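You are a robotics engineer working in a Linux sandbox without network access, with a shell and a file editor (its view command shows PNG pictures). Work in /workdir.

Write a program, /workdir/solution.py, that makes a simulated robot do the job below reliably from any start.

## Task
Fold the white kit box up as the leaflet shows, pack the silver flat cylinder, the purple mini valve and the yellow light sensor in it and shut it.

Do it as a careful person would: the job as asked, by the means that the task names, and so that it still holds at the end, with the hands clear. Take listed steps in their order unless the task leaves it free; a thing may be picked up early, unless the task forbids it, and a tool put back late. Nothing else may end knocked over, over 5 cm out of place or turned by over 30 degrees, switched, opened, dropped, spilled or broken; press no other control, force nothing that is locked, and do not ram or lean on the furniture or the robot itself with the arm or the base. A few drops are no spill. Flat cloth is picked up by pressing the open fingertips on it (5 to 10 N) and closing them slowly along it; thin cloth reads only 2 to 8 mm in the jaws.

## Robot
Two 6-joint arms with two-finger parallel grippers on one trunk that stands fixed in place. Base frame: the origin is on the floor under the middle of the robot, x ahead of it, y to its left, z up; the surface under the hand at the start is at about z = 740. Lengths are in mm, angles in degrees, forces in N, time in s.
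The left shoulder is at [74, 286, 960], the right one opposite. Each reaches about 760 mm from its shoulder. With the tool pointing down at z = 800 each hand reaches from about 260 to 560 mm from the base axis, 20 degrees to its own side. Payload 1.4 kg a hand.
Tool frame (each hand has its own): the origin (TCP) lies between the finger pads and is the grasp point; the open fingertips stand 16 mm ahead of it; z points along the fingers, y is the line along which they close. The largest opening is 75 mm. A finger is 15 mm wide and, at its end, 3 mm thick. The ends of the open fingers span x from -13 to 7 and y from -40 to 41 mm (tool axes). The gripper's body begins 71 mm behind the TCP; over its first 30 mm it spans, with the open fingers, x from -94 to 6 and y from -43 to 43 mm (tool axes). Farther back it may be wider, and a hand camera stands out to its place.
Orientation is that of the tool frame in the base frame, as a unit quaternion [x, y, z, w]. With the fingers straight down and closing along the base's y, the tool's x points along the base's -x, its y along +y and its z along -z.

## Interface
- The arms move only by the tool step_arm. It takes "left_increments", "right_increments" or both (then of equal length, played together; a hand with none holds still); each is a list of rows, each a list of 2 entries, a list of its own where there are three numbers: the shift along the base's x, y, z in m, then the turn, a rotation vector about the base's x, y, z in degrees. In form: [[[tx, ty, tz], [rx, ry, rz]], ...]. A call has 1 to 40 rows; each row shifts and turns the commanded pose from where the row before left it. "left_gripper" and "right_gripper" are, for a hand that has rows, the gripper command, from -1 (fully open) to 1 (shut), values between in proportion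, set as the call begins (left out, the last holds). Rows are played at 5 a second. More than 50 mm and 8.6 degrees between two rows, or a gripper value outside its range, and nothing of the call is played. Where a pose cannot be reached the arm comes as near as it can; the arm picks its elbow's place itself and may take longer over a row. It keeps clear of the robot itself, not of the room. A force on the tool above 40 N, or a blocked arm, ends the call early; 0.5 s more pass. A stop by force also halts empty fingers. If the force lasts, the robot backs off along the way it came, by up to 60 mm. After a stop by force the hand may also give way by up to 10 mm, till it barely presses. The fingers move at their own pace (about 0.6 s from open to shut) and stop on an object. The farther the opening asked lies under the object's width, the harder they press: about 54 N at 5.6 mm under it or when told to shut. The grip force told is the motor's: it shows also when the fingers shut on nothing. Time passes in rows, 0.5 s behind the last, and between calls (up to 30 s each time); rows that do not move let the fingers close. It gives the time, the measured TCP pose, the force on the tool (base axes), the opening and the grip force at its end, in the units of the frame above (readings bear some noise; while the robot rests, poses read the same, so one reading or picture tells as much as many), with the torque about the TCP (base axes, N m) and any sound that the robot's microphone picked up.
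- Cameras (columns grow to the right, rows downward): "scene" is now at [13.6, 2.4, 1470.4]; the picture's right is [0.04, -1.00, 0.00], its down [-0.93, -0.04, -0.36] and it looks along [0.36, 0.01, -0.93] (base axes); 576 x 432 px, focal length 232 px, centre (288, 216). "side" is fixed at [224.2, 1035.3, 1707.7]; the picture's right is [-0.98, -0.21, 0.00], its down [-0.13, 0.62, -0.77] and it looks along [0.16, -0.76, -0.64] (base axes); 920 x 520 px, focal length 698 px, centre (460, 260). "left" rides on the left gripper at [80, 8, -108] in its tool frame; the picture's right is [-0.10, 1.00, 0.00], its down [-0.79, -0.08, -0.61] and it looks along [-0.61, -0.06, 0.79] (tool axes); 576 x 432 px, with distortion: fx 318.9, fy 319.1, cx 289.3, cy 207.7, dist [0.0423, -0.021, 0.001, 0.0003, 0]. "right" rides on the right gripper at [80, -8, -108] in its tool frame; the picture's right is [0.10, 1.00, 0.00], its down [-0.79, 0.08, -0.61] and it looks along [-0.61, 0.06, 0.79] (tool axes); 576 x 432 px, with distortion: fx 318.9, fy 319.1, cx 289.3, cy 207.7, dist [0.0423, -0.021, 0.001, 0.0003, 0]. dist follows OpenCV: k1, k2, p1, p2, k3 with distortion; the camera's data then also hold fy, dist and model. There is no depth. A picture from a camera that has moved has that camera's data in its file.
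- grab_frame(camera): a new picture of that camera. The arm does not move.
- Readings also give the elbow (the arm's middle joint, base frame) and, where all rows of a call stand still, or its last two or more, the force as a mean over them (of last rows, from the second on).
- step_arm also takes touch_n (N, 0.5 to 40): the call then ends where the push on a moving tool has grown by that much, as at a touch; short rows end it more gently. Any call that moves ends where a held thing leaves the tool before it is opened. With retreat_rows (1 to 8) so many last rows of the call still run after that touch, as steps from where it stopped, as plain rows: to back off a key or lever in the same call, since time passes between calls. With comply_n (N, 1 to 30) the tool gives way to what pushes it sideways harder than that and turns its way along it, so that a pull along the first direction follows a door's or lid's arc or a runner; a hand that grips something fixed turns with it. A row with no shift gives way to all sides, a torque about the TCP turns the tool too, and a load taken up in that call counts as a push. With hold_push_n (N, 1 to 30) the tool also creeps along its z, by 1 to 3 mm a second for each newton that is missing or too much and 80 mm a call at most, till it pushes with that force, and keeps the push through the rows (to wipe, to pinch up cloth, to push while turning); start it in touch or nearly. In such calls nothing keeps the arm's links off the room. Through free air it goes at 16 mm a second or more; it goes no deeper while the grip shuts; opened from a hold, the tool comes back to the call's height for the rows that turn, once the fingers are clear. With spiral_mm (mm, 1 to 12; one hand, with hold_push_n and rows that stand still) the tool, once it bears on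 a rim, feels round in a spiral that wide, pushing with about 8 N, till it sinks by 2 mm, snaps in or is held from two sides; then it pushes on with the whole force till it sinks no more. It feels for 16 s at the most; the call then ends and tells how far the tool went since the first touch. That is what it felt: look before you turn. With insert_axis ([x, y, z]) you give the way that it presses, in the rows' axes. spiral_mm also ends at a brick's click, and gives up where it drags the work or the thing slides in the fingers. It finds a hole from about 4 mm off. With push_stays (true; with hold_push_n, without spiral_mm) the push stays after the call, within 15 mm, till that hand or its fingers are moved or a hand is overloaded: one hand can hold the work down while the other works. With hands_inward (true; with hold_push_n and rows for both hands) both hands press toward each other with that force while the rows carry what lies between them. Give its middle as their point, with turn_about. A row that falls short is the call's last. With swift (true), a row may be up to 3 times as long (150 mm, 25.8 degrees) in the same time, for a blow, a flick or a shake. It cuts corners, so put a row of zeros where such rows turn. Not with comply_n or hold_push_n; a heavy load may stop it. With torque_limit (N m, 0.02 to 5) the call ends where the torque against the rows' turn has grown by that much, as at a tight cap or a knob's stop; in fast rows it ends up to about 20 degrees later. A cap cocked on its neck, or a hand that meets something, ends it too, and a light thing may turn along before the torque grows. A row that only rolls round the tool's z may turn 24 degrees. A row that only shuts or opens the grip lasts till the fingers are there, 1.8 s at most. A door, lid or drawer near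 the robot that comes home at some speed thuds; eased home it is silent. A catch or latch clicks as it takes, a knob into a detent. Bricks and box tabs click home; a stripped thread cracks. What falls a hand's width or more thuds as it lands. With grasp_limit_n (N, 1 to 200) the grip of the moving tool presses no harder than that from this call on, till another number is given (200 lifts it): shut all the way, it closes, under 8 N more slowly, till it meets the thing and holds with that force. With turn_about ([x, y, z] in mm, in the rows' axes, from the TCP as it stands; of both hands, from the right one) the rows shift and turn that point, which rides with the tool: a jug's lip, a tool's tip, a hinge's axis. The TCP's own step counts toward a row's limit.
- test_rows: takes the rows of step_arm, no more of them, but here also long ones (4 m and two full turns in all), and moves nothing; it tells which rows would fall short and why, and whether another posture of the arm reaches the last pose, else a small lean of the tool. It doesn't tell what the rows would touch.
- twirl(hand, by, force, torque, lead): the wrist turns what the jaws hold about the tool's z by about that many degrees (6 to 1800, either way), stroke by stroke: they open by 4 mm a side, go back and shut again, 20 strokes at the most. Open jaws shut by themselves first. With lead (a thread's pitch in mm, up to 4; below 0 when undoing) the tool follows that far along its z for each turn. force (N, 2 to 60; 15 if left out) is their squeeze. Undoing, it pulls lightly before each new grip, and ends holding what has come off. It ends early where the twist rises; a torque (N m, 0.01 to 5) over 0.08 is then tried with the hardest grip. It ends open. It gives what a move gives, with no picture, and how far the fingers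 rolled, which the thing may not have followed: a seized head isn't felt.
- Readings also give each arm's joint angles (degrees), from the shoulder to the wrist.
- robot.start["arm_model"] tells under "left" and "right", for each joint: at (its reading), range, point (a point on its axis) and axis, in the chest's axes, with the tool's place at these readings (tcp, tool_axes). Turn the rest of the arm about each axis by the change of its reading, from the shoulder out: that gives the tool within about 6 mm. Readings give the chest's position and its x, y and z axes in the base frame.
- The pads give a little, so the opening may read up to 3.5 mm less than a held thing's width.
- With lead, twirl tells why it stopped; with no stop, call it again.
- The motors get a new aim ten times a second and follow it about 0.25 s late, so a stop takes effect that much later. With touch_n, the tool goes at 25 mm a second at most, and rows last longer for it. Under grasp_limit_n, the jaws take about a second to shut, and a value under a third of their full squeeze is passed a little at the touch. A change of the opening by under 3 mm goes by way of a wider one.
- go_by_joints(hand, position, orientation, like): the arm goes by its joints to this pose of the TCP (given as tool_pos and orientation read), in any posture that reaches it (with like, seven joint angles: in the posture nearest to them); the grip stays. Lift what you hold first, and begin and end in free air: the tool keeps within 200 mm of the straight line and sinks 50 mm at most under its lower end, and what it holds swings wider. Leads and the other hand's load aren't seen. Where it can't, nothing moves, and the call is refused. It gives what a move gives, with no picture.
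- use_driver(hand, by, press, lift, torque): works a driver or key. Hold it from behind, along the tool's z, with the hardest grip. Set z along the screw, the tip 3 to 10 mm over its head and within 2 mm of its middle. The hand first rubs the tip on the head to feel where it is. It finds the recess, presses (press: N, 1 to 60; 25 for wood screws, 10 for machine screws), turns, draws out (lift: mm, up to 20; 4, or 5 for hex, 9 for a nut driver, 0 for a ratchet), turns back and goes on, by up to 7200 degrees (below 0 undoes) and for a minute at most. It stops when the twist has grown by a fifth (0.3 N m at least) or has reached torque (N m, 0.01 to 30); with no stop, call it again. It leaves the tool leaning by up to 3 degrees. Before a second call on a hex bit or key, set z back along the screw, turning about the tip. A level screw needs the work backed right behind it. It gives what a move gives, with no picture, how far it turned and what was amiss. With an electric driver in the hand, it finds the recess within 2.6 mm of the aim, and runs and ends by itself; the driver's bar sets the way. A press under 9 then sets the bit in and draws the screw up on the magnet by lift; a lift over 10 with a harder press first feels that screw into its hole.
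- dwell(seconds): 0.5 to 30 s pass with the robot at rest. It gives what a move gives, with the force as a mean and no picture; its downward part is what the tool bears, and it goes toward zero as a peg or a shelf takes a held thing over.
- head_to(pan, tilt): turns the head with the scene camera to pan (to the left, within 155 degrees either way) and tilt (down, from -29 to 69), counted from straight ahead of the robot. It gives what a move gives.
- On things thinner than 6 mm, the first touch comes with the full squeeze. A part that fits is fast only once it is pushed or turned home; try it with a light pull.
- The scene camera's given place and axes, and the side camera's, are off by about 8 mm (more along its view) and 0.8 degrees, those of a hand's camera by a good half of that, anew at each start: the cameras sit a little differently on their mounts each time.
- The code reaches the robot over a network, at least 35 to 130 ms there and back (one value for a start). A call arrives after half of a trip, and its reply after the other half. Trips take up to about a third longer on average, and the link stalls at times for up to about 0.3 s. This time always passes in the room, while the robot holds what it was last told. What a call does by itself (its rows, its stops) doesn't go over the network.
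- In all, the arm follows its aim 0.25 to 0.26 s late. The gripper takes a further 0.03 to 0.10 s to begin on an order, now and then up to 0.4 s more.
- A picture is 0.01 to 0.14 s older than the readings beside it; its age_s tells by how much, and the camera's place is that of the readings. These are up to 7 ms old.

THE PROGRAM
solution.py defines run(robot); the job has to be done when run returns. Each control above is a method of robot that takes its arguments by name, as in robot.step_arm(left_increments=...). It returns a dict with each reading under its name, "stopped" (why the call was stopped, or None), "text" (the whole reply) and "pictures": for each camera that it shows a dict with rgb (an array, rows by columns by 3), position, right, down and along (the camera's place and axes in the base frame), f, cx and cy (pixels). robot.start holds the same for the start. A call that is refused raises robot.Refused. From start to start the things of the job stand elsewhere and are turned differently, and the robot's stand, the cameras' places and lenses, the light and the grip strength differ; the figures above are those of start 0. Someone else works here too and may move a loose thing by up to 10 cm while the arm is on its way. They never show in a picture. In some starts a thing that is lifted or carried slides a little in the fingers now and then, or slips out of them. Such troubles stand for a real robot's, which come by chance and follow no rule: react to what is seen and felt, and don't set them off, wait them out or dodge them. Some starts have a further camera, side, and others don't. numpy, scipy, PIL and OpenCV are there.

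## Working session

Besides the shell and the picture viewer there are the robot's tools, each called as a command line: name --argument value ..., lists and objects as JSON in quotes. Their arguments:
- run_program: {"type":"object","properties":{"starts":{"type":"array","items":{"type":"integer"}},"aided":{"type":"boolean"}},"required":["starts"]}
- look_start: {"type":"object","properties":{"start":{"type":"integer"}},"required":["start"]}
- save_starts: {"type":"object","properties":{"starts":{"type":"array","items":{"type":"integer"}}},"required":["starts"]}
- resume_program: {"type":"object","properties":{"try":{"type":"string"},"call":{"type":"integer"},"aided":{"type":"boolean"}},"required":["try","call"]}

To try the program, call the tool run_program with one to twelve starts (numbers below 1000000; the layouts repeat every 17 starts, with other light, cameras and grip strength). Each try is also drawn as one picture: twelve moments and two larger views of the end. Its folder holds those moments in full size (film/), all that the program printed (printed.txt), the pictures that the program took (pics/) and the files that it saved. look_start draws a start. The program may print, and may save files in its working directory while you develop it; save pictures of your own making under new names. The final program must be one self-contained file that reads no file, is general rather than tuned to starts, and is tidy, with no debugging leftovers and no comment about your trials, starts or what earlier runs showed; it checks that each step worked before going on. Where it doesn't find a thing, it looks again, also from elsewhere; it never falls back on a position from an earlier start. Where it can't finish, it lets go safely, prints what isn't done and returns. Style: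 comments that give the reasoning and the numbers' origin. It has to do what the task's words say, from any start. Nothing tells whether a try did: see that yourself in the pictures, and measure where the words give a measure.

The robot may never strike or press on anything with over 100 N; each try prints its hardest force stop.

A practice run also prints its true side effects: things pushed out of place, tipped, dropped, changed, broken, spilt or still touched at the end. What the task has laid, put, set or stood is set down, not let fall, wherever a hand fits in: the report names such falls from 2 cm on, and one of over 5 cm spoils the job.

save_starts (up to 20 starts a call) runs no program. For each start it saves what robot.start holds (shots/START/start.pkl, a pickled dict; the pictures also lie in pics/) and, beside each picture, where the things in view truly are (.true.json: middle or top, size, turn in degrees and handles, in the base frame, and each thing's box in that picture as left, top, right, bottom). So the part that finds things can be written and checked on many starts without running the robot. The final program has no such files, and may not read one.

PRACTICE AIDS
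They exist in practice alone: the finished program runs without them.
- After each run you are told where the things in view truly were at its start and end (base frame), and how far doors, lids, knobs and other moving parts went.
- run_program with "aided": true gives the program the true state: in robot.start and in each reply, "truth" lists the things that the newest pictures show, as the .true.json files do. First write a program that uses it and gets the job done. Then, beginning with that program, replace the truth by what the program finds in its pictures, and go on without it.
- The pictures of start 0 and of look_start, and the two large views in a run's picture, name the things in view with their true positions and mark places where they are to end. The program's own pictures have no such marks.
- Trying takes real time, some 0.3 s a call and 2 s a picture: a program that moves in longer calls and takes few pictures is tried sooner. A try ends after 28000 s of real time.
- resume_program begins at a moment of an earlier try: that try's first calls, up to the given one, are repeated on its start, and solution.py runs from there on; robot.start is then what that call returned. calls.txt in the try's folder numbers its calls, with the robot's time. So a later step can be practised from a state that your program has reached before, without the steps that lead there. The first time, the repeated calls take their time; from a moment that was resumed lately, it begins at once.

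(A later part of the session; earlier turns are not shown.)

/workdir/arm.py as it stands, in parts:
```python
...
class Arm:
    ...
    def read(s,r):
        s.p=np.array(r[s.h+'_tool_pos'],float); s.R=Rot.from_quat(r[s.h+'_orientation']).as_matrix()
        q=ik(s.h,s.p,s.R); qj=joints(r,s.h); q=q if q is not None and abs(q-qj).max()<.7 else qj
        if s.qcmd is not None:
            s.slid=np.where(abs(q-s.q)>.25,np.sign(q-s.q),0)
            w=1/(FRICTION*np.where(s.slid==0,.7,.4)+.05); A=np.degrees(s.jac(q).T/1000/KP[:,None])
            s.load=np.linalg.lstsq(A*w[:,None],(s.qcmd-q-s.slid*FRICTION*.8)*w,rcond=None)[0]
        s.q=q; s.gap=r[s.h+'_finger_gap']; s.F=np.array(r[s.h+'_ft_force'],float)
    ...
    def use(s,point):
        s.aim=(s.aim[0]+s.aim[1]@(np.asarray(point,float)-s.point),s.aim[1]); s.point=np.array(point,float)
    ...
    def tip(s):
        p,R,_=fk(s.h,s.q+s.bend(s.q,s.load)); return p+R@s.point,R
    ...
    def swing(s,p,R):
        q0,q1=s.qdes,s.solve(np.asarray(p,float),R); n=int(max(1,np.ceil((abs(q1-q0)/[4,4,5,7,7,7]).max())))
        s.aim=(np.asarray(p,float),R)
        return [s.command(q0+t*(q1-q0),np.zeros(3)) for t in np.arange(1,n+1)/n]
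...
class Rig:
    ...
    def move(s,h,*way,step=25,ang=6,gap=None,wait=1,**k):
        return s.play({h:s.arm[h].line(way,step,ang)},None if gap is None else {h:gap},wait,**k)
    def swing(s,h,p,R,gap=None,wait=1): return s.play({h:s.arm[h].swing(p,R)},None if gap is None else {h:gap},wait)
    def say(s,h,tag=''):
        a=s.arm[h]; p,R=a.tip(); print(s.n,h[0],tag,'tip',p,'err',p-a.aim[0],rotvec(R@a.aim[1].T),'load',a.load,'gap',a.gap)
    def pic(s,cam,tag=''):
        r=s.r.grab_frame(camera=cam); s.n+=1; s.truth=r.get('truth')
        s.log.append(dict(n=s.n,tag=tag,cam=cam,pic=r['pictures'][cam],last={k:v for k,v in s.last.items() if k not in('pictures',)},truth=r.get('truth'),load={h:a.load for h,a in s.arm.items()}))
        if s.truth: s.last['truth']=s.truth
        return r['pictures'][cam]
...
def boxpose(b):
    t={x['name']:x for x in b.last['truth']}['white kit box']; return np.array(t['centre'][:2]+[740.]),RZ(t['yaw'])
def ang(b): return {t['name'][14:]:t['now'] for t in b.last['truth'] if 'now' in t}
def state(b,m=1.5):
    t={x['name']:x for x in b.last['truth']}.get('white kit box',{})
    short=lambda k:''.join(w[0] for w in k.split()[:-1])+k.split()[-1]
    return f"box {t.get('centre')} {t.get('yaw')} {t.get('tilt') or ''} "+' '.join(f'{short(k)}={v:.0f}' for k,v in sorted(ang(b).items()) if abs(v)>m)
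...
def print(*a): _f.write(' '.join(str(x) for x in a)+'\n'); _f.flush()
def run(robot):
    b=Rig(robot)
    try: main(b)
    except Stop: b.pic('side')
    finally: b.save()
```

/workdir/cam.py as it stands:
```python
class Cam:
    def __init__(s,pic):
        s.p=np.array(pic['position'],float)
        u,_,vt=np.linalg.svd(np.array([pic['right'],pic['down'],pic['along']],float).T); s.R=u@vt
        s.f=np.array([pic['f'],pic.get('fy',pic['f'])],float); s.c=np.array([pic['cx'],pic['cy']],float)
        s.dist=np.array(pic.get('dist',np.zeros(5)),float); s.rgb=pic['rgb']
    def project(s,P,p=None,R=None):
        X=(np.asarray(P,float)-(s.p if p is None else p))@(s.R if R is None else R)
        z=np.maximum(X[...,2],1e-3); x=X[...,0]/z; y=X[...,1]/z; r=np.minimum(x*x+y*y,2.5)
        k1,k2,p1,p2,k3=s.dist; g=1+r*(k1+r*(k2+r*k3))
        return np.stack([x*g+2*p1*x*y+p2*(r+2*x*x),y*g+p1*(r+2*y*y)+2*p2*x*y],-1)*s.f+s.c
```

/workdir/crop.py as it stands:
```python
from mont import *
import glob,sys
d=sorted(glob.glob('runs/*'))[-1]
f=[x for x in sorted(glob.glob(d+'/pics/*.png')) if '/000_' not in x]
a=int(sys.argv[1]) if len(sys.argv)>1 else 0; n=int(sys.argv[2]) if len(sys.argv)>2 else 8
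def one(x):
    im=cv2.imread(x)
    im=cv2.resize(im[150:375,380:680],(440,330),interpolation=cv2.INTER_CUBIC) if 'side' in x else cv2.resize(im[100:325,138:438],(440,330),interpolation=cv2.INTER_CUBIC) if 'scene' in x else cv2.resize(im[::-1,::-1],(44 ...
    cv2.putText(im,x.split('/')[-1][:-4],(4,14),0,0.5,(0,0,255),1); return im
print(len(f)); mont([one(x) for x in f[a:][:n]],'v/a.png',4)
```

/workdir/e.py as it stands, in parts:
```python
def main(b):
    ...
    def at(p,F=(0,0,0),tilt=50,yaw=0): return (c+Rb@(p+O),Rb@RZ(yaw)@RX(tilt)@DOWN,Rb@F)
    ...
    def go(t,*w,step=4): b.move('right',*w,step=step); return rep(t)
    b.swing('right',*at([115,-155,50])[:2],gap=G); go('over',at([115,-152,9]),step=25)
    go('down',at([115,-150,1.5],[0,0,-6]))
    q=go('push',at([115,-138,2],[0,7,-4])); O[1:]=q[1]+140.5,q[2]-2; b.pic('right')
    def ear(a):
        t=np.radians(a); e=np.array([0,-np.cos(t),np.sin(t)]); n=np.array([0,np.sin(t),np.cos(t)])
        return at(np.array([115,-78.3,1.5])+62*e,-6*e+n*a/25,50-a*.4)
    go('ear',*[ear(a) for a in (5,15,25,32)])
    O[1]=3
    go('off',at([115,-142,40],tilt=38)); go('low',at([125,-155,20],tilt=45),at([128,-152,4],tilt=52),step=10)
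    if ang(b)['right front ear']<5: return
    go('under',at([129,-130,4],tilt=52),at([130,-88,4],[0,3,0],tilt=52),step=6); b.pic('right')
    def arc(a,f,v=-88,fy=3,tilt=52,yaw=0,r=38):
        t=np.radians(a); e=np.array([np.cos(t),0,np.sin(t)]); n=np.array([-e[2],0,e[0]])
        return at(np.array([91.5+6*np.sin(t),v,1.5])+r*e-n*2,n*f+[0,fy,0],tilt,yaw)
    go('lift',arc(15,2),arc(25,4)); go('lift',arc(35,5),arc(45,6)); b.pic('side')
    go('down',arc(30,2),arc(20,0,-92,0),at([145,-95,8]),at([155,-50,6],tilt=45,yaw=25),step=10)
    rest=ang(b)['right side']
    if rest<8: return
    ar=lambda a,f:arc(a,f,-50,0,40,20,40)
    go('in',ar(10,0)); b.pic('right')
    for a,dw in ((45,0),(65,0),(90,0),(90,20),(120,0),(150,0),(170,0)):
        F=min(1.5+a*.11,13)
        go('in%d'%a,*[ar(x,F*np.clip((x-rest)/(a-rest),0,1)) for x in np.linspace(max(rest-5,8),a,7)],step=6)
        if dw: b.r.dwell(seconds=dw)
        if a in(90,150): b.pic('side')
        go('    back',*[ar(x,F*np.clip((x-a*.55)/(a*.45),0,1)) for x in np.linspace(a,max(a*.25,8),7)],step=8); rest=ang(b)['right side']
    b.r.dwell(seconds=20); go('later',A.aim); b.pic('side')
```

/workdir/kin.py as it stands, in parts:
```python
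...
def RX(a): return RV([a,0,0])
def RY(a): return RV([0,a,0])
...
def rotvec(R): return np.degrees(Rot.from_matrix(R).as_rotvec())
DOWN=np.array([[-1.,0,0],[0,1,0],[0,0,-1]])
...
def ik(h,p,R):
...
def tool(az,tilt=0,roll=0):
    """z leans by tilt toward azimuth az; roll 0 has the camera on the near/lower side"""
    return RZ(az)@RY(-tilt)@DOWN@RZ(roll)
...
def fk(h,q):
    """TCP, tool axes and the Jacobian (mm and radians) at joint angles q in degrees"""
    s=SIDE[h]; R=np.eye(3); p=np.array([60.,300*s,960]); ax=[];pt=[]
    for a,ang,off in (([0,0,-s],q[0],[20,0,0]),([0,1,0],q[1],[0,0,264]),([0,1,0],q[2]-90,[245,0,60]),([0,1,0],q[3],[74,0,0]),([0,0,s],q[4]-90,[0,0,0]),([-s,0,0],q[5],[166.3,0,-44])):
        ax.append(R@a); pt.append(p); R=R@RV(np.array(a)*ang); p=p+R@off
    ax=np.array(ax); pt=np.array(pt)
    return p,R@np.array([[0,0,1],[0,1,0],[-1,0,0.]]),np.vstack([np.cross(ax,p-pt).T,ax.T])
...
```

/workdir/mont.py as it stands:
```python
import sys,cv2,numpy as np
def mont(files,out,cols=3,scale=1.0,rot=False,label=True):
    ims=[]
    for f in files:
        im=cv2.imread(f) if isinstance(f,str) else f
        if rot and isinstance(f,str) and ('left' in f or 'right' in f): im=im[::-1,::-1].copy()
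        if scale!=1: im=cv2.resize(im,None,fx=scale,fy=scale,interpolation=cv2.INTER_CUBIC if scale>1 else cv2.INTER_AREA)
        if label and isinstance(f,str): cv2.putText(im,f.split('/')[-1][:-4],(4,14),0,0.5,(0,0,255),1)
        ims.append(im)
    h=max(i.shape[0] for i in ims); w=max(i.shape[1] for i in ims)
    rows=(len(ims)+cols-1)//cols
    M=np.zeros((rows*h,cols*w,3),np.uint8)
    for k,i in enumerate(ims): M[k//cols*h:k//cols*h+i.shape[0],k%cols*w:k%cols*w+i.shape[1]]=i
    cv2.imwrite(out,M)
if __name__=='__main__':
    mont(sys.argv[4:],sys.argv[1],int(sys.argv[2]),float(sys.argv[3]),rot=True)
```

```bash
cd /workdir; python3 - <<'P'
s=open('e.py').read()
a=s.index("    go('off'")
s=s[:a]+"""    go('off',at([115,-142,40],tilt=38)); 
    b.move('right',at([115,-160,30],tilt=45),gap=0); A.use([0,0,16])
    def ar(a,f):
        t=np.radians(a); e=np.array([0,-np.cos(t),np.sin(t)]); n=np.array([0,np.sin(t),np.cos(t)])
        return at(np.array([117,-78.3,1.5])+50*e-n*3,n*f,float(np.interp(a,[0,60,150],[50,45,20])))
    go('low',at([117,-155,5],tilt=50),ar(8,0),step=8); rest=12
    for a,dw in ((50,0),(70,0),(90,0),(90,20),(110,0),(130,0),(150,0),(175,0),(175,20)):
        F=min(.5+a*.03,4)+(6 if a>170 else 0)
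        go('in%d'%a,*[ar(x,F*np.clip((x-rest)/(a-rest),0,1)) for x in np.linspace(max(rest-15,8),a,9)],step=12)
        if dw: b.r.dwell(seconds=dw); go('held',A.aim+(A.force,))
        go('    back',*[ar(x,min(F,4)*np.clip((x-a*.55)/(a*.45),0,1)) for x in np.linspace(a,max(a*.2,8),9)],step=12); rest=ang(b)['right front ear']
        b.r.dwell(seconds=5); go('    5s',A.aim)
    b.r.dwell(seconds=30); go('later',A.aim); b.pic('side')
"""
open('e.py','w').write(s)
s=open('arm.py').read()
s=s.replace("    except Stop: b.pic('side')","    except (Stop,AssertionError) as e: print('END',repr(e)); b.pic('side')")
open('arm.py','w').write(s)
P
cat kin.py arm.py e.py > solution.py
```

```text
(no output)
```

run_program --starts '[0]' --aided true

```text
start 0: the program ran to its end; ended at 209 s after 55 calls; force stops 0; side effects: kit box is still touched; picture: runs/022_start0/film.png
truly, at the start (base frame, mm): white kit box middle [336.0, -121.0, 741.0], turned -1.0 degrees; silver flat cylinder middle [525.0, 406.0, 749.0], turned 67.0 degrees; white kit box inside top [336.0, -119.0, 743.0], turned -1.0 degrees; purple mini valve middle [571.0, -339.0, 749.0], turned -53.0 degrees; yellow light sensor middle [548.0, -484.0, 749.0], turned 134.0 degrees; white kit box left lid wing middle [234.0, 90.0, 741.0], turned to 0.0 degrees (shut 90.0, open 0.0); white kit box left back ear middle [223.0, -14.0, 741.0], turned to 0.0 degrees (shut 90.0, open 0.0); white kit box lid middle [340.0, 85.0, 741.0], turned to 0.0 degrees (shut 90.0, open 0.0); white kit box back wall middle [338.0, -15.0, 741.0], turned to -0.0 degrees (shut 90.0, open 0.0); white kit box lid flap middle [341.0, 181.0, 741.0], turned to 0.0 degrees (shut 90.0, open 0.0);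 white kit box left side middle [221.0, -119.0, 741.0], turned to 0.0 degrees (shut 90.0, open 0.0); white kit box right lid wing middle [445.0, 87.0, 741.0], turned to 0.0 degrees (shut 90.0, open 0.0); white kit box right back ear middle [453.0, -17.0, 741.0], turned to 0.0 degrees (shut 90.0, open 0.0); white kit box right side middle [452.0, -123.0, 741.0], turned to 0.0 degrees (shut 90.0, open 0.0); white kit box left front ear middle [219.0, -227.0, 741.0], turned to -0.0 degrees (shut 90.0, open 0.0); white kit box inner wall middle [334.0, -281.0, 741.0], turned to 0.0 degrees (shut 90.0, open 0.0)
truly, at the end (base frame, mm): white kit box middle [336.0, -121.0, 741.0], turned -1.0 degrees; silver flat cylinder middle [525.0, 406.0, 749.0], turned 67.0 degrees; white kit box inside top [337.0, -119.0, 743.0], turned -1.0 degrees; purple mini valve middle [571.0, -339.0, 749.0], turned -53.0 degrees; yellow light sensor middle [548.0, -484.0, 749.0], turned 134.0 degrees; white kit box right front ear middle [451.0, -193.0, 770.0], turned to 103.8 degrees (shut 90.0, open 0.0); white kit box back wall middle [338.0, -15.0, 741.0], turned to 0.1 degrees (shut 90.0, open 0.0); white kit box right side middle [452.0, -122.0, 741.0], turned to 0.1 degrees (shut 90.0, open 0.0); white kit box front wall middle [335.0, -227.0, 742.0], turned to 0.0 degrees (shut 90.0, open 0.0); white kit box left side middle [221.0, -120.0, 742.0], turned to 0.1 degrees (shut 90.0, open 0.0); white kit box wall top middle [335.0, -254.0, 742.0], turned to -0.0 degrees (shut 90.0, open 0.0); white kit box inner wall middle [335.0, -281.0, 742.0], turned to -0.0 degrees (shut 90.0, open 0.0); white kit box right back ear middle [453.0, -17.0, 742.0], turned to 0.3 degrees (shut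 90.0, open 0.0); white kit box left back ear middle [222.0, -14.0, 742.0], turned to 0.1 degrees (shut 90.0, open 0.0); white kit box left front ear middle [220.0, -227.0, 742.0], turned to 0.0 degrees (shut 90.0, open 0.0); white kit box lid middle [339.0, 85.0, 742.0], turned to -0.1 degrees (shut 90.0, open 0.0)
truly, parts that move: white kit box left lid wing turns from 90 (shut) to 0 (open) degrees: 0 at the start, 0 to 0 on the way, 0 at the end; white kit box left back ear turns from 90 (shut) to 0 (open) degrees: 0 at the start, 0 to 0.1 on the way, 0.1 at the end; white kit box lid turns from 90 (shut) to 0 (open) degrees: 0 at the start, -0.1 to 0 on the way, -0.1 at the end; white kit box back wall turns from 90 (shut) to 0 (open) degrees: -0 at the start, -0 to 0.1 on the way, 0.1 at the end; white kit box lid flap turns from 90 (shut) to 0 (open) degrees: 0 at the start, 0 to 0 on the way, 0 at the end; white kit box left side turns from 90 (shut) to 0 (open) degrees: 0 at the start, 0 to 0.1 on the way, 0.1 at the end; white kit box right lid wing turns from 90 (shut) to 0 (open) degrees: 0 at the start, 0 to 0 on the way, 0 at the end; white kit box right back ear turns from 90 (shut) to 0 (open) degrees: 0 at the start, 0 to 0.3 on the way, 0.3 at the end
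```

```bash
cd /workdir; ./lg | sed 's/box \[[^]]*\]//'
```

```text
2 l tip [339.5 -112.2 739.7] err [-5.5 5.8 -2.3] [1.4 0.7 -0.3] load [-0. -0.8 -21. ] gap 0.0
5 over [110.6 -151.5 6.5] load [0.2 0.5 -0.2]  -1.0 
6 down [113.4 -153.2 -3.7] load [-0.1 1.4 -4.9]  -1.0 
7 push [113.3 -131.5 0.2] load [0.2 4. -1.2]  -1.0 
9 ear [116.2 -127.8 37.7] load [-0.5 5.6 -4.3]  -1.0 rfear=36
10 off [115.5 -140.4 42. ] load [-0.3 0. -1. ]  -1.0 rfear=13
12 low [112.9 -128.6 0.5] load [0.4 -0.6 1.1]  -1.0 rfear=13
13 in50 [114.5 -108.3 39.1] load [0.1 1. -0.6]  -1.0 rfear=55
14 back [115.7 -129.9 7.2] load [1. 0.1 0.2]  -1.0 rfear=26
15 5s [116.1 -130.1 7.1] load [0.9 -0.3 0.9]  -1.0 rfear=26
16 in70 [114.3 -89. 49.5] load [-0.3 0.2 -0.2]  -1.0 rfear=79
17 back [116.1 -128.9 9.7] load [0.5 -0.3 0.9]  -1.0 rfear=39
18 5s [116.6 -129.1 9.7] load [0.3 -0.9 1.9]  -1.0 rfear=39
19 in90 [113.8 -71. 53.8] load [-0.1 0.6 -0.6]  -1.0 rfear=99
20 back [116.1 -128.8 12.3] load [-0. -0. 0.7]  -1.0 rfear=50
21 5s [116.5 -128.9 12.3] load [-0.1 -0.3 1.1]  -1.0 rfear=50
22 in90 [112.5 -70. 54. ] load [-0.1 0.2 -0.3]  -1.0 rfear=100
23 held [112.6 -68.1 54.4] load [-0.5 -0.3 0.2]  -1.0 rfear=101
24 back [114.7 -127.2 13.7] load [0.3 -0.3 0.9]  -1.0 rfear=59
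25 5s [115.1 -127.4 13.7] load [0.2 -0.8 1.8]  -1.0 rfear=59
26 in110 [113. -49.6 49. ] load [0. -0.1 -0.4]  -1.0 rfear=121
27 back [116. -125.5 15.3] load [0.1 -0.6 1.1]  -1.0 rfear=64
28 5s [116.4 -125.7 15.4] load [0. -1.1 2.1]  -1.0 rfear=64
29 in130 [112.7 -36.8 38.7] load [0.4 -0.1 -0.5]  -1.0 rfear=138
30 back [116.8 -125.4 18.2] load [0.1 -0.2 0.9]  -1.0 rfear=72
31 5s [117.3 -125.6 18.3] load [0.1 -0.7 1.8]  -1.0 rfear=72
32 in150 [113.4 -29.4 21.6] load [-0.1 -0.1 -1.5]  -1.0 rfear=158
33 back [116.5 -122.7 23. ] load [0.2 -0.6 0.9]  -1.0 rfear=82
34 5s [116.8 -122.9 23. ] load [0.2 -1. 1.8]  -1.0 rfear=82
35 in175 [108.7 -24. 7.8] load [0.4 0.2 -11.1]  -1.0 rfear=172
36 back [115.9 -120.6 25.3] load [0.6 -0.5 0.9]  -1.0 rfear=93
37 5s [116.3 -120.8 25.4] load [0.5 -1. 1.9]  -1.0 rfear=93
38 in175 [110. -24.7 7.6] load [0.3 0.8 -12.3]  -1.0 rfear=172
39 held [110.1 -24.7 7.5] load [0.4 1.1 -13.6]  -1.0 rfear=172
40 back [115.5 -120.9 26.3] load [0.1 -0.5 1. ]  -1.0 rfear=104
41 5s [116.1 -121. 26.3] load [-0.1 -1. 1.8]  -1.0 rfear=104
42 later [117.1 -121.6 25.9] load [-0.2 -0.6 1.3]  -1.0 rfear=104
```

```bash
cd /workdir
cat > e.py <<'E'
def main(b):
    A=b.arm['right']; H=b.arm['left']; b.pic('side')
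    c,Rb=boxpose(b); G=70; O=np.zeros(3)
    RL=RX(-25)@DOWN; L=c+Rb@[0,25,2]
    b.move('left',(L+[0,0,25],RL),gap=0)
    b.move('left',(L,RL),(L,RL,[0,0,-22]),step=8); b.say('left')
    def rep(t):
        c,Rb=boxpose(b); q=Rb.T@(A.tip()[0]-c)-O
        print(b.n,t,q,'load',A.load,state(b)); return q
    def go(t,*w,step=4): b.move('right',*w,step=step); return rep(t)
    for s,name in ((1,'right side'),(-1,'left side')):
        M=np.array([s,1,1]); O[:]=0
        def at(p,F=(0,0,0),tilt=8): return (c+Rb@(M*p+O),Rb@RY(s*tilt)@tool(90,20),Rb@(M*F))
        A.use([0,s*G/2*np.sign(at([0,0,0])[1][0,1]),16])
        b.swing('right',*at([150,-50,80])[:2],gap=G); go('over',at([150,-50,9]),step=25)
        go('down',at([149,-50,1],[0,0,-7]))
        go('slide',at([138,-50,0],[-6,0,-5]))
        q=go('push',at([136,-50,-1],[-12,0,-5])); O[:]=q-M*[140,-50,0]; b.pic('right')
        def arc(a,f,g,r=48.5,tilt=8):
            t=np.radians(a); e=np.array([np.cos(t),0,np.sin(t)]); n=np.array([-e[2],0,e[0]])
            return at(np.array([91.5,-50,0])+r*e,-f*e+n*g,tilt)
        go('a8',arc(3,11,1),arc(8,11,2)); go('a20',arc(20,10,3)); go('a35',arc(35,8,4)); b.pic('right')
        if ang(b)[name]>15:
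            go('a60',arc(48,5,4),arc(60,3,4,46)); go('a90',arc(75,2,4,44),arc(90,1,4,42),step=6); b.pic('side')
            go('a130',arc(110,0,4,41),arc(130,0,4,40,15),step=6); go('a170',arc(150,0,5,40,15),arc(170,0,12,40,15),step=6)
            b.r.dwell(seconds=3); b.pic('side')
            go('back',arc(150,0,3,40,15),arc(120,0,2,42),arc(90,0,0,44),arc(70,0,0,50),step=10)
        O[:]=0; go('up',at([110,-50,80]),step=20)
    b.pic('side')
E
cat kin.py arm.py e.py > solution.py
```

```text
(no output)
```

run_program --starts '[0]' --aided true

```text
start 0: the program ran to its end; ended at 16 s after 9 calls; force stops 0; side effects: kit box is still touched; kit box right side is still touched; picture: runs/023_start0/film.png
truly, at the start (base frame, mm): white kit box middle [336.0, -121.0, 741.0], turned -1.0 degrees; silver flat cylinder middle [525.0, 406.0, 749.0], turned 67.0 degrees; white kit box inside top [336.0, -119.0, 743.0], turned -1.0 degrees; purple mini valve middle [571.0, -339.0, 749.0], turned -53.0 degrees; yellow light sensor middle [548.0, -484.0, 749.0], turned 134.0 degrees; white kit box left lid wing middle [234.0, 90.0, 741.0], turned to 0.0 degrees (shut 90.0, open 0.0); white kit box left back ear middle [223.0, -14.0, 741.0], turned to 0.0 degrees (shut 90.0, open 0.0); white kit box lid middle [340.0, 85.0, 741.0], turned to 0.0 degrees (shut 90.0, open 0.0); white kit box back wall middle [338.0, -15.0, 741.0], turned to -0.0 degrees (shut 90.0, open 0.0); white kit box lid flap middle [341.0, 181.0, 741.0], turned to 0.0 degrees (shut 90.0, open 0.0); white kit box left side middle [221.0, -119.0, 741.0], turned to 0.0 degrees (shut 90.0, open 0.0); white kit box right lid wing middle [445.0, 87.0, 741.0], turned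 to 0.0 degrees (shut 90.0, open 0.0); white kit box right back ear middle [453.0, -17.0, 741.0], turned to 0.0 degrees (shut 90.0, open 0.0); white kit box right side middle [452.0, -123.0, 741.0], turned to 0.0 degrees (shut 90.0, open 0.0); white kit box left front ear middle [219.0, -227.0, 741.0], turned to -0.0 degrees (shut 90.0, open 0.0); white kit box inner wall middle [334.0, -281.0, 741.0], turned to 0.0 degrees (shut 90.0, open 0.0)
truly, at the end (base frame, mm): white kit box middle [336.0, -121.0, 741.0], turned -1.0 degrees; silver flat cylinder middle [525.0, 406.0, 749.0], turned 67.0 degrees; white kit box inside top [336.0, -119.0, 743.0], turned -1.0 degrees; purple mini valve middle [571.0, -339.0, 749.0], turned -53.0 degrees; yellow light sensor middle [548.0, -484.0, 749.0], turned 134.0 degrees; white kit box right front ear middle [450.0, -230.0, 742.0], turned to -0.0 degrees (shut 90.0, open 0.0); white kit box right side middle [452.0, -123.0, 742.0], turned to 0.1 degrees (shut 90.0, open 0.0); white kit box back wall middle [338.0, -15.0, 742.0], turned to 0.1 degrees (shut 90.0, open 0.0); white kit box left side middle [221.0, -119.0, 742.0], turned to 0.1 degrees (shut 90.0, open 0.0); white kit box front wall middle [335.0, -227.0, 741.0], turned to -0.0 degrees (shut 90.0, open 0.0); white kit box wall top middle [334.0, -254.0, 742.0], turned to -0.0 degrees (shut 90.0, open 0.0); white kit box left back ear middle [222.0, -14.0, 742.0], turned to 0.1 degrees (shut 90.0, open 0.0); white kit box right back ear middle [453.0, -18.0, 742.0], turned to 0.1 degrees (shut 90.0, open 0.0); white kit box inner wall middle [334.0, -281.0, 742.0], turned to -0.0 degrees (shut 90.0, open 0.0); white kit box lid middle [339.0, 85.0, 742.0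], turned to -0.1 degrees (shut 90.0, open 0.0); white kit box left front ear middle [219.0, -227.0, 742.0], turned to -0.0 degrees (shut 90.0, open 0.0)
truly, parts that move: white kit box left lid wing turns from 90 (shut) to 0 (open) degrees: 0 at the start, 0 to 0 on the way, 0 at the end; white kit box left back ear turns from 90 (shut) to 0 (open) degrees: 0 at the start, 0 to 0.1 on the way, 0.1 at the end; white kit box lid turns from 90 (shut) to 0 (open) degrees: 0 at the start, -0.1 to 0 on the way, -0.1 at the end; white kit box back wall turns from 90 (shut) to 0 (open) degrees: -0 at the start, -0 to 0.1 on the way, 0.1 at the end; white kit box lid flap turns from 90 (shut) to 0 (open) degrees: 0 at the start, 0 to 0 on the way, 0 at the end; white kit box left side turns from 90 (shut) to 0 (open) degrees: 0 at the start, 0 to 0.1 on the way, 0.1 at the end; white kit box right lid wing turns from 90 (shut) to 0 (open) degrees: 0 at the start, 0 to 0 on the way, 0 at the end; white kit box right back ear turns from 90 (shut) to 0 (open) degrees: 0 at the start, 0 to 0.1 on the way, 0.1 at the end
```

```bash
cd /workdir; ./lg; python3 crop.py 1 8
```

```text
3 l tip [330.2 -90.2 738.5] err [-6.2 5.8 -3.5] [1.6 1.1 0. ] load [-0.2 -0.8 -21.8] gap 0.0
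5 over [144.4 -47.9 7.1] load [0.1 0.3 0.8] box [336, -121, 741] -1.0 
6 down [141.9 -48.4 0.6] load [0.5 0.4 -7.8] box [336, -121, 741] -1.0 
7 slide [132.5 -47. 1.6] load [-5.5 -0.3 -4.4] box [336, -121, 741] -1.0 
STOP ['stopped in row 3 (right hand): the arm was blocked (hand on something outside); the commanded pose is now the measured one']
END Stop()

2
```

```bash
cd /workdir; cat > t.py <<'E'
exec(open('kin.py').read())
KP=np.array([80,80,80,10,10,10.])
def off(h,p,R,F,pt=(0,0,16)):
    pt=np.array(pt,float); q=ik(h,np.array(p)-R@pt,R); P,Q,J=fk(h,q); Jt=J[:3]+np.cross(J[3:].T,Q@pt).T
    dq=np.degrees(Jt.T@np.array(F)/1000/KP); P2,Q2,_=fk(h,q+dq); return q,dq,P2-P,round(np.linalg.norm(P2-P)),round(np.linalg.norm(rotvec(Q2@Q.T)))
print('blocked',off('right',[472,-171,740],RY(8)@tool(90,20),[-12,0,-5],(0,35,16)))
print('ok',off('right',[472,-171,740],RY(8)@tool(90,20),[-6,0,-5],(0,35,16)))
print('ok17',off('right',[336,-305,740],RX(25)@DOWN,[0,10,0],(0,-35,16)))
print('ok12',off('right',[336,-305,740],RX(30)@DOWN,[0,13,0],(0,-25,16)))
print('hold',off('left',[336,-60,742],tool(-65,28),[0,0,-22]))
print('hold',off('left',[336,-96,742],RX(-25)@DOWN,[0,0,-22]))
E
python3 t.py; cat runs/023*/calls.txt | tail -4 | cut -c1-400
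```

```text
blocked (array([ 12.9,  62.1,  62.6,  58.5,  68.7, -76.3]), array([ 1.1,  3.3,  3.5, 15.3, -1.7,  2.4]), array([-97.8,  -9.4, -12.6]), 99, 23)
ok (array([ 12.9,  62.1,  62.6,  58.5,  68.7, -76.3]), array([ 0.6,  2.4,  2.1,  6.8, -0.4,  0.9]), array([-50.7,  -6.2, -18.2]), 54, 12)
ok17 (array([ -8.9,  32.5, 119.7,  31.9,  65.3,  -9.8]), array([  2. ,   0.2,   0.5,   2.3, -10.3,   2.3]), array([-8.9, 38.8, 15.3]), 43, 11)
ok12 (array([-13.1,  35.5, 117.5,  34.5,  60.9, -15. ]), array([  2.6,   0.5,   0.9,   4.1, -12.7,   2.8]), array([-13.6,  48.3,  22.9]), 55, 14)
hold (array([ 51.1,  40.1, 106.8,   5.8,  83.5, -12.3]), array([ 0. ,  6.8,  4.1, 10. ,  1.3,  0. ]), array([-61. ,  81.4, -64.1]), 120, 21)
hold (array([44.9, 50.9, 89. , 21.9, 72.6, 47.7]), array([ 0. ,  7.2,  3.9,  5.8, 10.3, -2.3]), array([-36.6,  77.5, -78.1]), 116, 20)
6 12.4 s step_arm
7 13.8 s step_arm
8 15.5 s step_arm
9 15.5 s grab_frame
```

```bash
cd /workdir; cat errfit.py; python3 errfit.py | tail -30; cat mont.py; cat ident.py | head -40
```

```text
from kin import *
from scipy.optimize import least_squares
np.set_printoptions(precision=2)
D=pickle.load(open('v/errs.pkl','rb'))
def grav(h,q):
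    p,R,J=fk(h,q); return J[2]/1000
for h in ('left','right'):
    S=[d for d in D if d[0]==h and d[4][0]==349]
    for mode in ('off','off+mount','off+mount+sag','off+mount+gain','off+mount+sag+lash'):
        def f(z,raw=False):
            o=[]
            for _,l,dt,dR,c in S:
                p=np.array(l[h+'_tool_pos']); Q=Rot.from_quat(l[h+'_orientation']).as_matrix(); q=ik(h,p,Q)
                _,_,J=fk(h,q); w=np.r_[np.array(l[h+'_ft_force'])/1000,0,0,0]
                dq=z[:6]+z[12:18]*grav(h,q)*('sag' in mode)+z[18:24]*(q-[45,35,80,50,90,0])/50*('gain' in mode)+z[24:30]*np.tanh(J.T@w)*('lash' in mode)
                p2,Q2,_=fk(h,q+dq)
                m=z[6:12]*('mount' in mode)
                p2=p2+Q2@m[:3]+z[30:33]+np.cross(np.radians([0,0,z[33]]),p-c); Q2=RZ(z[33])@Q2@RV(m[3:])
                o.append(np.r_[p2-p-dt,rotvec(Q2@(dR@Q).T)*4])
            o=np.array(o)
            return o if raw else np.r_[o.ravel(),z[:6]/3,z[6:9]/4,z[9:12]/.4,z[12:18]/5,z[18:30]/2,z[30:33]*2,z[33]*4]
        z=least_squares(f,np.zeros(34)).x
        print(h,mode,'rms',np.sqrt((f(z,1)**2).mean(0))/[1,1,1,4,4,4],'\n    off',z[:6],'mount',z[6:12],'sag',z[12:18] if 'sag' in mode else '',z[18:24] if 'gain' in mode else '',z[24:30] if 'lash' in mode else '')
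L=pickle.load(open('runs/007_start9/log.pkl','rb'))
for h in ('left','right'): print(h,[e['last'][h+'_tool_pos'] for e in L if e.get('hand')==h][-8])
left off rms [4.18 2.48 1.84 0.26 0.31 0.2 ] 
    off [ 1.43 -1.06  2.5  -5.34 -0.07  6.33] mount [ 0.  0. -0.  0.  0.  0.] sag   
left off+mount rms [1.68 1.64 1.84 0.2  0.2  0.2 ] 
    off [ 1.03 -1.57  3.35 -5.67 -0.38  5.27] mount [-4.12 -4.26  1.01 -0.11  0.1  -0.06] sag   
left off+mount+sag rms [1.43 1.63 0.78 0.21 0.23 0.19] 
    off [ 0.98 -4.83  5.45 -5.51 -0.44  5.2 ] mount [-3.94 -4.38  4.6  -0.17  0.23 -0.06] sag [-0.   -5.71  6.3  -3.3  -4.71 -2.31]  
left off+mount+gain rms [1.19 1.19 0.98 0.26 0.24 0.18] 
    off [ 0.92 -2.59  3.95 -5.44 -0.51  5.  ] mount [-4.23 -4.48  5.1  -0.17  0.07 -0.05] sag  [ 0.51  0.45 -0.72 -0.19 -1.19 -0.14] 
left off+mount+sag+lash rms [1.34 1.59 0.78 0.21 0.23 0.17] 
    off [ 0.93 -4.87  5.44 -5.43 -0.47  5.21] mount [-4.15 -4.45  5.22 -0.19  0.21 -0.06] sag [ 0.   -5.59  6.15 -3.23 -3.9  -2.55]  [ 0.26 -0.03 -0.01 -0.02 -0.45 -0.05]
right off rms [2.85 2.12 2.06 0.2  0.22 0.26] 
    off [-0.34 -2.22  1.65 -0.36 -0.69 -0.93] mount [ 0. -0. -0. -0. -0. -0.] sag   
right off+mount rms [0.76 0.78 0.95 0.19 0.13 0.23] 
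    off [-0.27 -0.67  1.56 -1.71 -0.72 -0.59] mount [  1.81  -1.84 -11.39   0.16  -0.19   0.  ] sag   
right off+mount+sag rms [0.7  0.76 0.64 0.13 0.12 0.23] 
    off [-0.25 -2.39  2.23 -1.5  -0.69 -0.59] mount [ 2.27 -1.85 -8.72  0.1  -0.03  0.  ] sag [-0.   -3.23  2.54 -5.08 -4.57  2.22]  
right off+mount+gain rms [0.71 0.68 0.69 0.13 0.16 0.22] 
    off [-0.24 -1.18  1.73 -1.27 -0.67 -0.62] mount [ 1.52 -1.74 -8.31  0.07 -0.3   0.  ] sag  [ 0.15  0.18 -0.45 -0.75 -1.68  0.01] 
right off+mount+sag+lash rms [0.67 0.77 0.64 0.1  0.11 0.23] 
    off [-0.25 -2.54  2.33 -1.44 -0.71 -0.61] mount [ 2.3  -1.92 -8.24  0.11 -0.    0.  ] sag [ 0.   -3.42  2.96 -5.45 -4.63  2.4 ]  [-0.11  0.02  0.02 -0.11  0.47  0.12]
left [354.5, -78.0, 757.7]
right [355.2, -71.9, 758.8]
import sys,cv2,numpy as np
def mont(files,out,cols=3,scale=1.0,rot=False,label=True):
    ims=[]
    for f in files:
        im=cv2.imread(f) if isinstance(f,str) else f
        if rot and isinstance(f,str) and ('left' in f or 'right' in f): im=im[::-1,::-1].copy()
        if scale!=1: im=cv2.resize(im,None,fx=scale,fy=scale,interpolation=cv2.INTER_CUBIC if scale>1 else cv2.INTER_AREA)
        if label and isinstance(f,str): cv2.putText(im,f.split('/')[-1][:-4],(4,14),0,0.5,(0,0,255),1)
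        ims.append(im)
    h=max(i.shape[0] for i in ims); w=max(i.shape[1] for i in ims)
    rows=(len(ims)+cols-1)//cols
    M=np.zeros((rows*h,cols*w,3),np.uint8)
    for k,i in enumerate(ims): M[k//cols*h:k//cols*h+i.shape[0],k%cols*w:k%cols*w+i.shape[1]]=i
    cv2.imwrite(out,M)
if __name__=='__main__':
    mont(sys.argv[4:],sys.argv[1],int(sys.argv[2]),float(sys.argv[3]),rot=True)
from kin import *
import glob,sys
np.set_printoptions(precision=2)
d='runs/007_start9'
L=pickle.load(open(d+'/log.pkl','rb'))
for h in ('left',):
  for w in (1e-4,0.01,0.03,0.1,0.2,0.3,1):
    A=[];Y=[];E=[];Q=[];At=[];Yt=[]
    for e in L:
        if e.get('hand')!=h: continue
        l=e['last']; q=joints(l,h); qc=ik(h,*e['cmd']); p,R,J=fk(h,q); J[:3]/=1000
        M=np.linalg.solve(J@J.T+np.diag([0,0,0,1,1,1])*(1/w-1),J)
        A.append((-M*np.radians(qc-q))[:3]); Y.append(l[h+'_ft_force']); At.append((-M*np.radians(qc-q))[3:]); Yt.append(l[h+'_torque'])
    A=np.vstack(A);Y=np.hstack(Y); k=np.linalg.lstsq(A,Y,rcond=None)[0]; print(h,w,k,np.std(A@k-Y),np.std(Y))
for e in [e for e in L if e.get('hand')=='left'][-13:-1]:
    l=e['last']; q=joints(l,h); qc=ik(h,*e['cmd']); print(qc-q,l[h+'_ft_force'],l[h+'_torque'],np.array(l[h+'_tool_pos'])-e['cmd'][0],l[h+'_tool_pos'])
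```

View /workdir/v/scenes0.png

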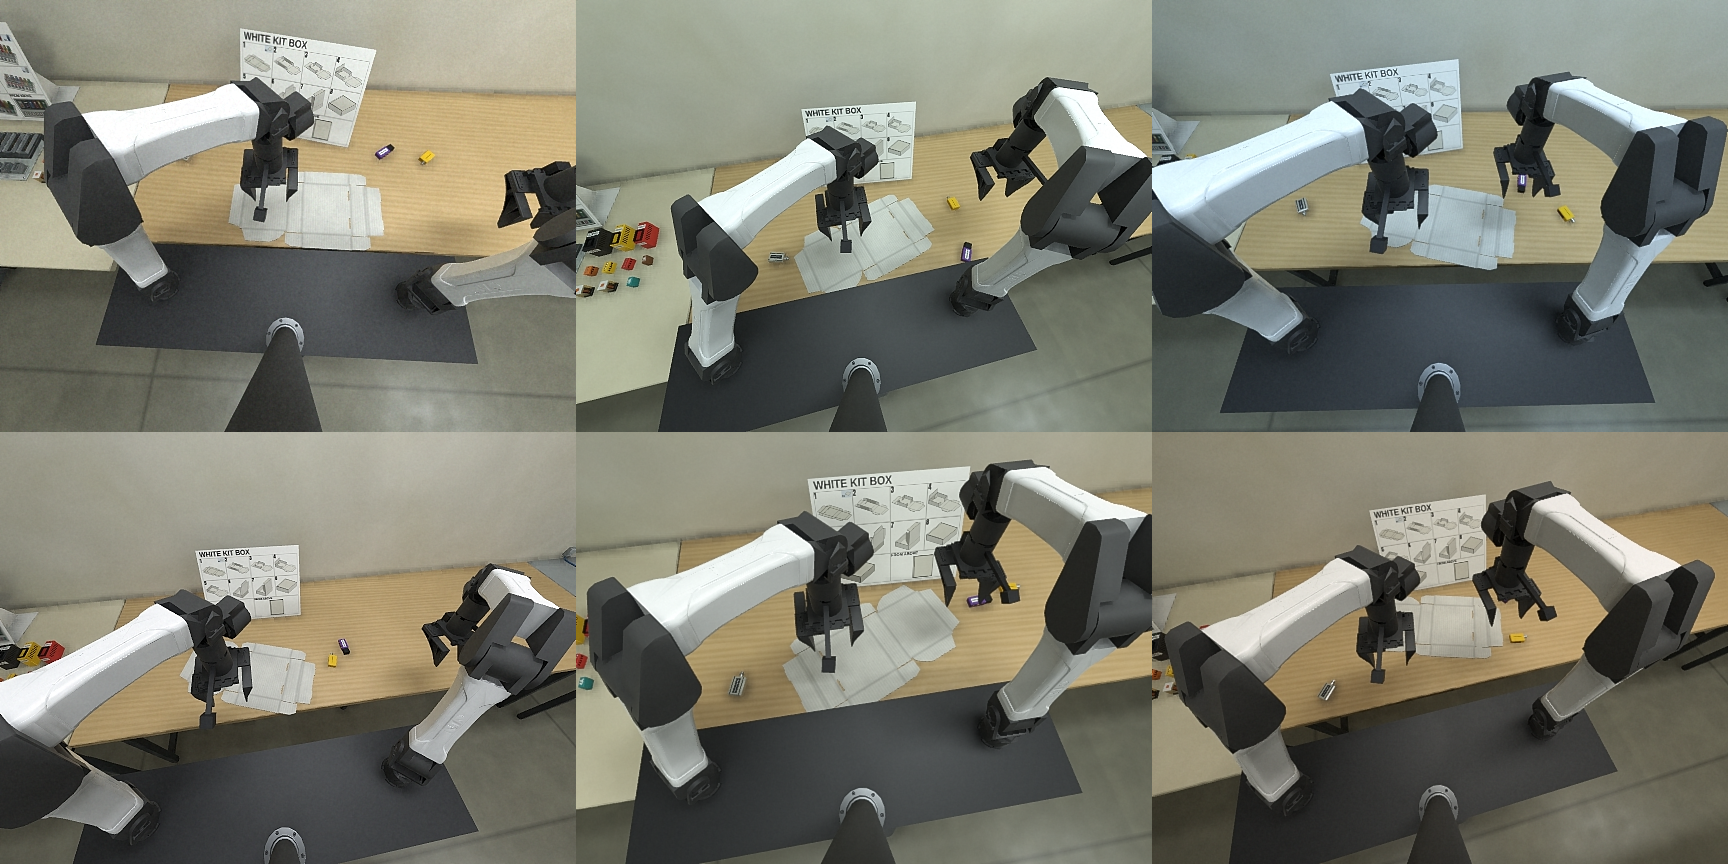

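```bash
cd /workdir; cat > t.py <<'E'
exec(open('kin.py').read()); exec(open('cam.py').read())
from mont import mont
ims=[]
for s in (0,1,2,3,4,5):
    st=pickle.load(open(f'shots/{s}/start.pkl','rb'))
    for h in ('left','right'):
        pic=st['pictures'][h]; cam=Cam(pic); p=np.array(st[h+'_tool_pos']); R=Rot.from_quat(st[h+'_orientation']).as_matrix()
        if s<3: print(h,R.T@(cam.p-p),rotvec(R.T@cam.R),cam.f,cam.c,st[h+'_finger_gap'],[k for k in pic if k!='rgb'] if s==0 else '')
        for y in (-38.7,38.7):
            x=cam.project(p+R@[5,y,16]); i,j=int(x[0]),int(x[1])
            c=cv2.resize(cam.rgb[j-24:j+24,i-24:i+24,::-1],None,fx=5,fy=5,interpolation=cv2.INTER_CUBIC); cv2.circle(c,(int((x[0]-i+24.5)*5),int((x[1]-j+24.5)*5)),2,(0,0,255),-1); ims.append(c)
mont(ims,'v/a.png',8)
E
python3 t.py
```

```text
left [  79.7    8.1 -107.8] [-28.3 -31.4  91.8] [318.9 319.1] [289.3 207.7] 75.0 ['position', 'right', 'down', 'along', 'f', 'cx', 'cy', 'fy', 'dist', 'model', 'age_s']
right [  80.7   -7.6 -108.3] [-30.6 -27.6  81.2] [318.9 319.1] [289.3 207.7] 75.0 ['position', 'right', 'down', 'along', 'f', 'cx', 'cy', 'fy', 'dist', 'model', 'age_s']
left [  79.6    8.3 -107.8] [-28.4 -31.4  91.8] [318.9 319.1] [289.3 207.7] 75.2 
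right [  80.5   -8.1 -108.3] [-30.6 -27.8  81.2] [318.9 319.1] [289.3 207.7] 75.2 
left [  79.5    8.5 -108.2] [-28.4 -31.4  91.8] [318.9 319.1] [289.3 207.7] 75.0 
right [  81.    -8.4 -108.5] [-30.7 -27.7  81.1] [318.9 319.1] [289.3 207.7] 75.0 
```

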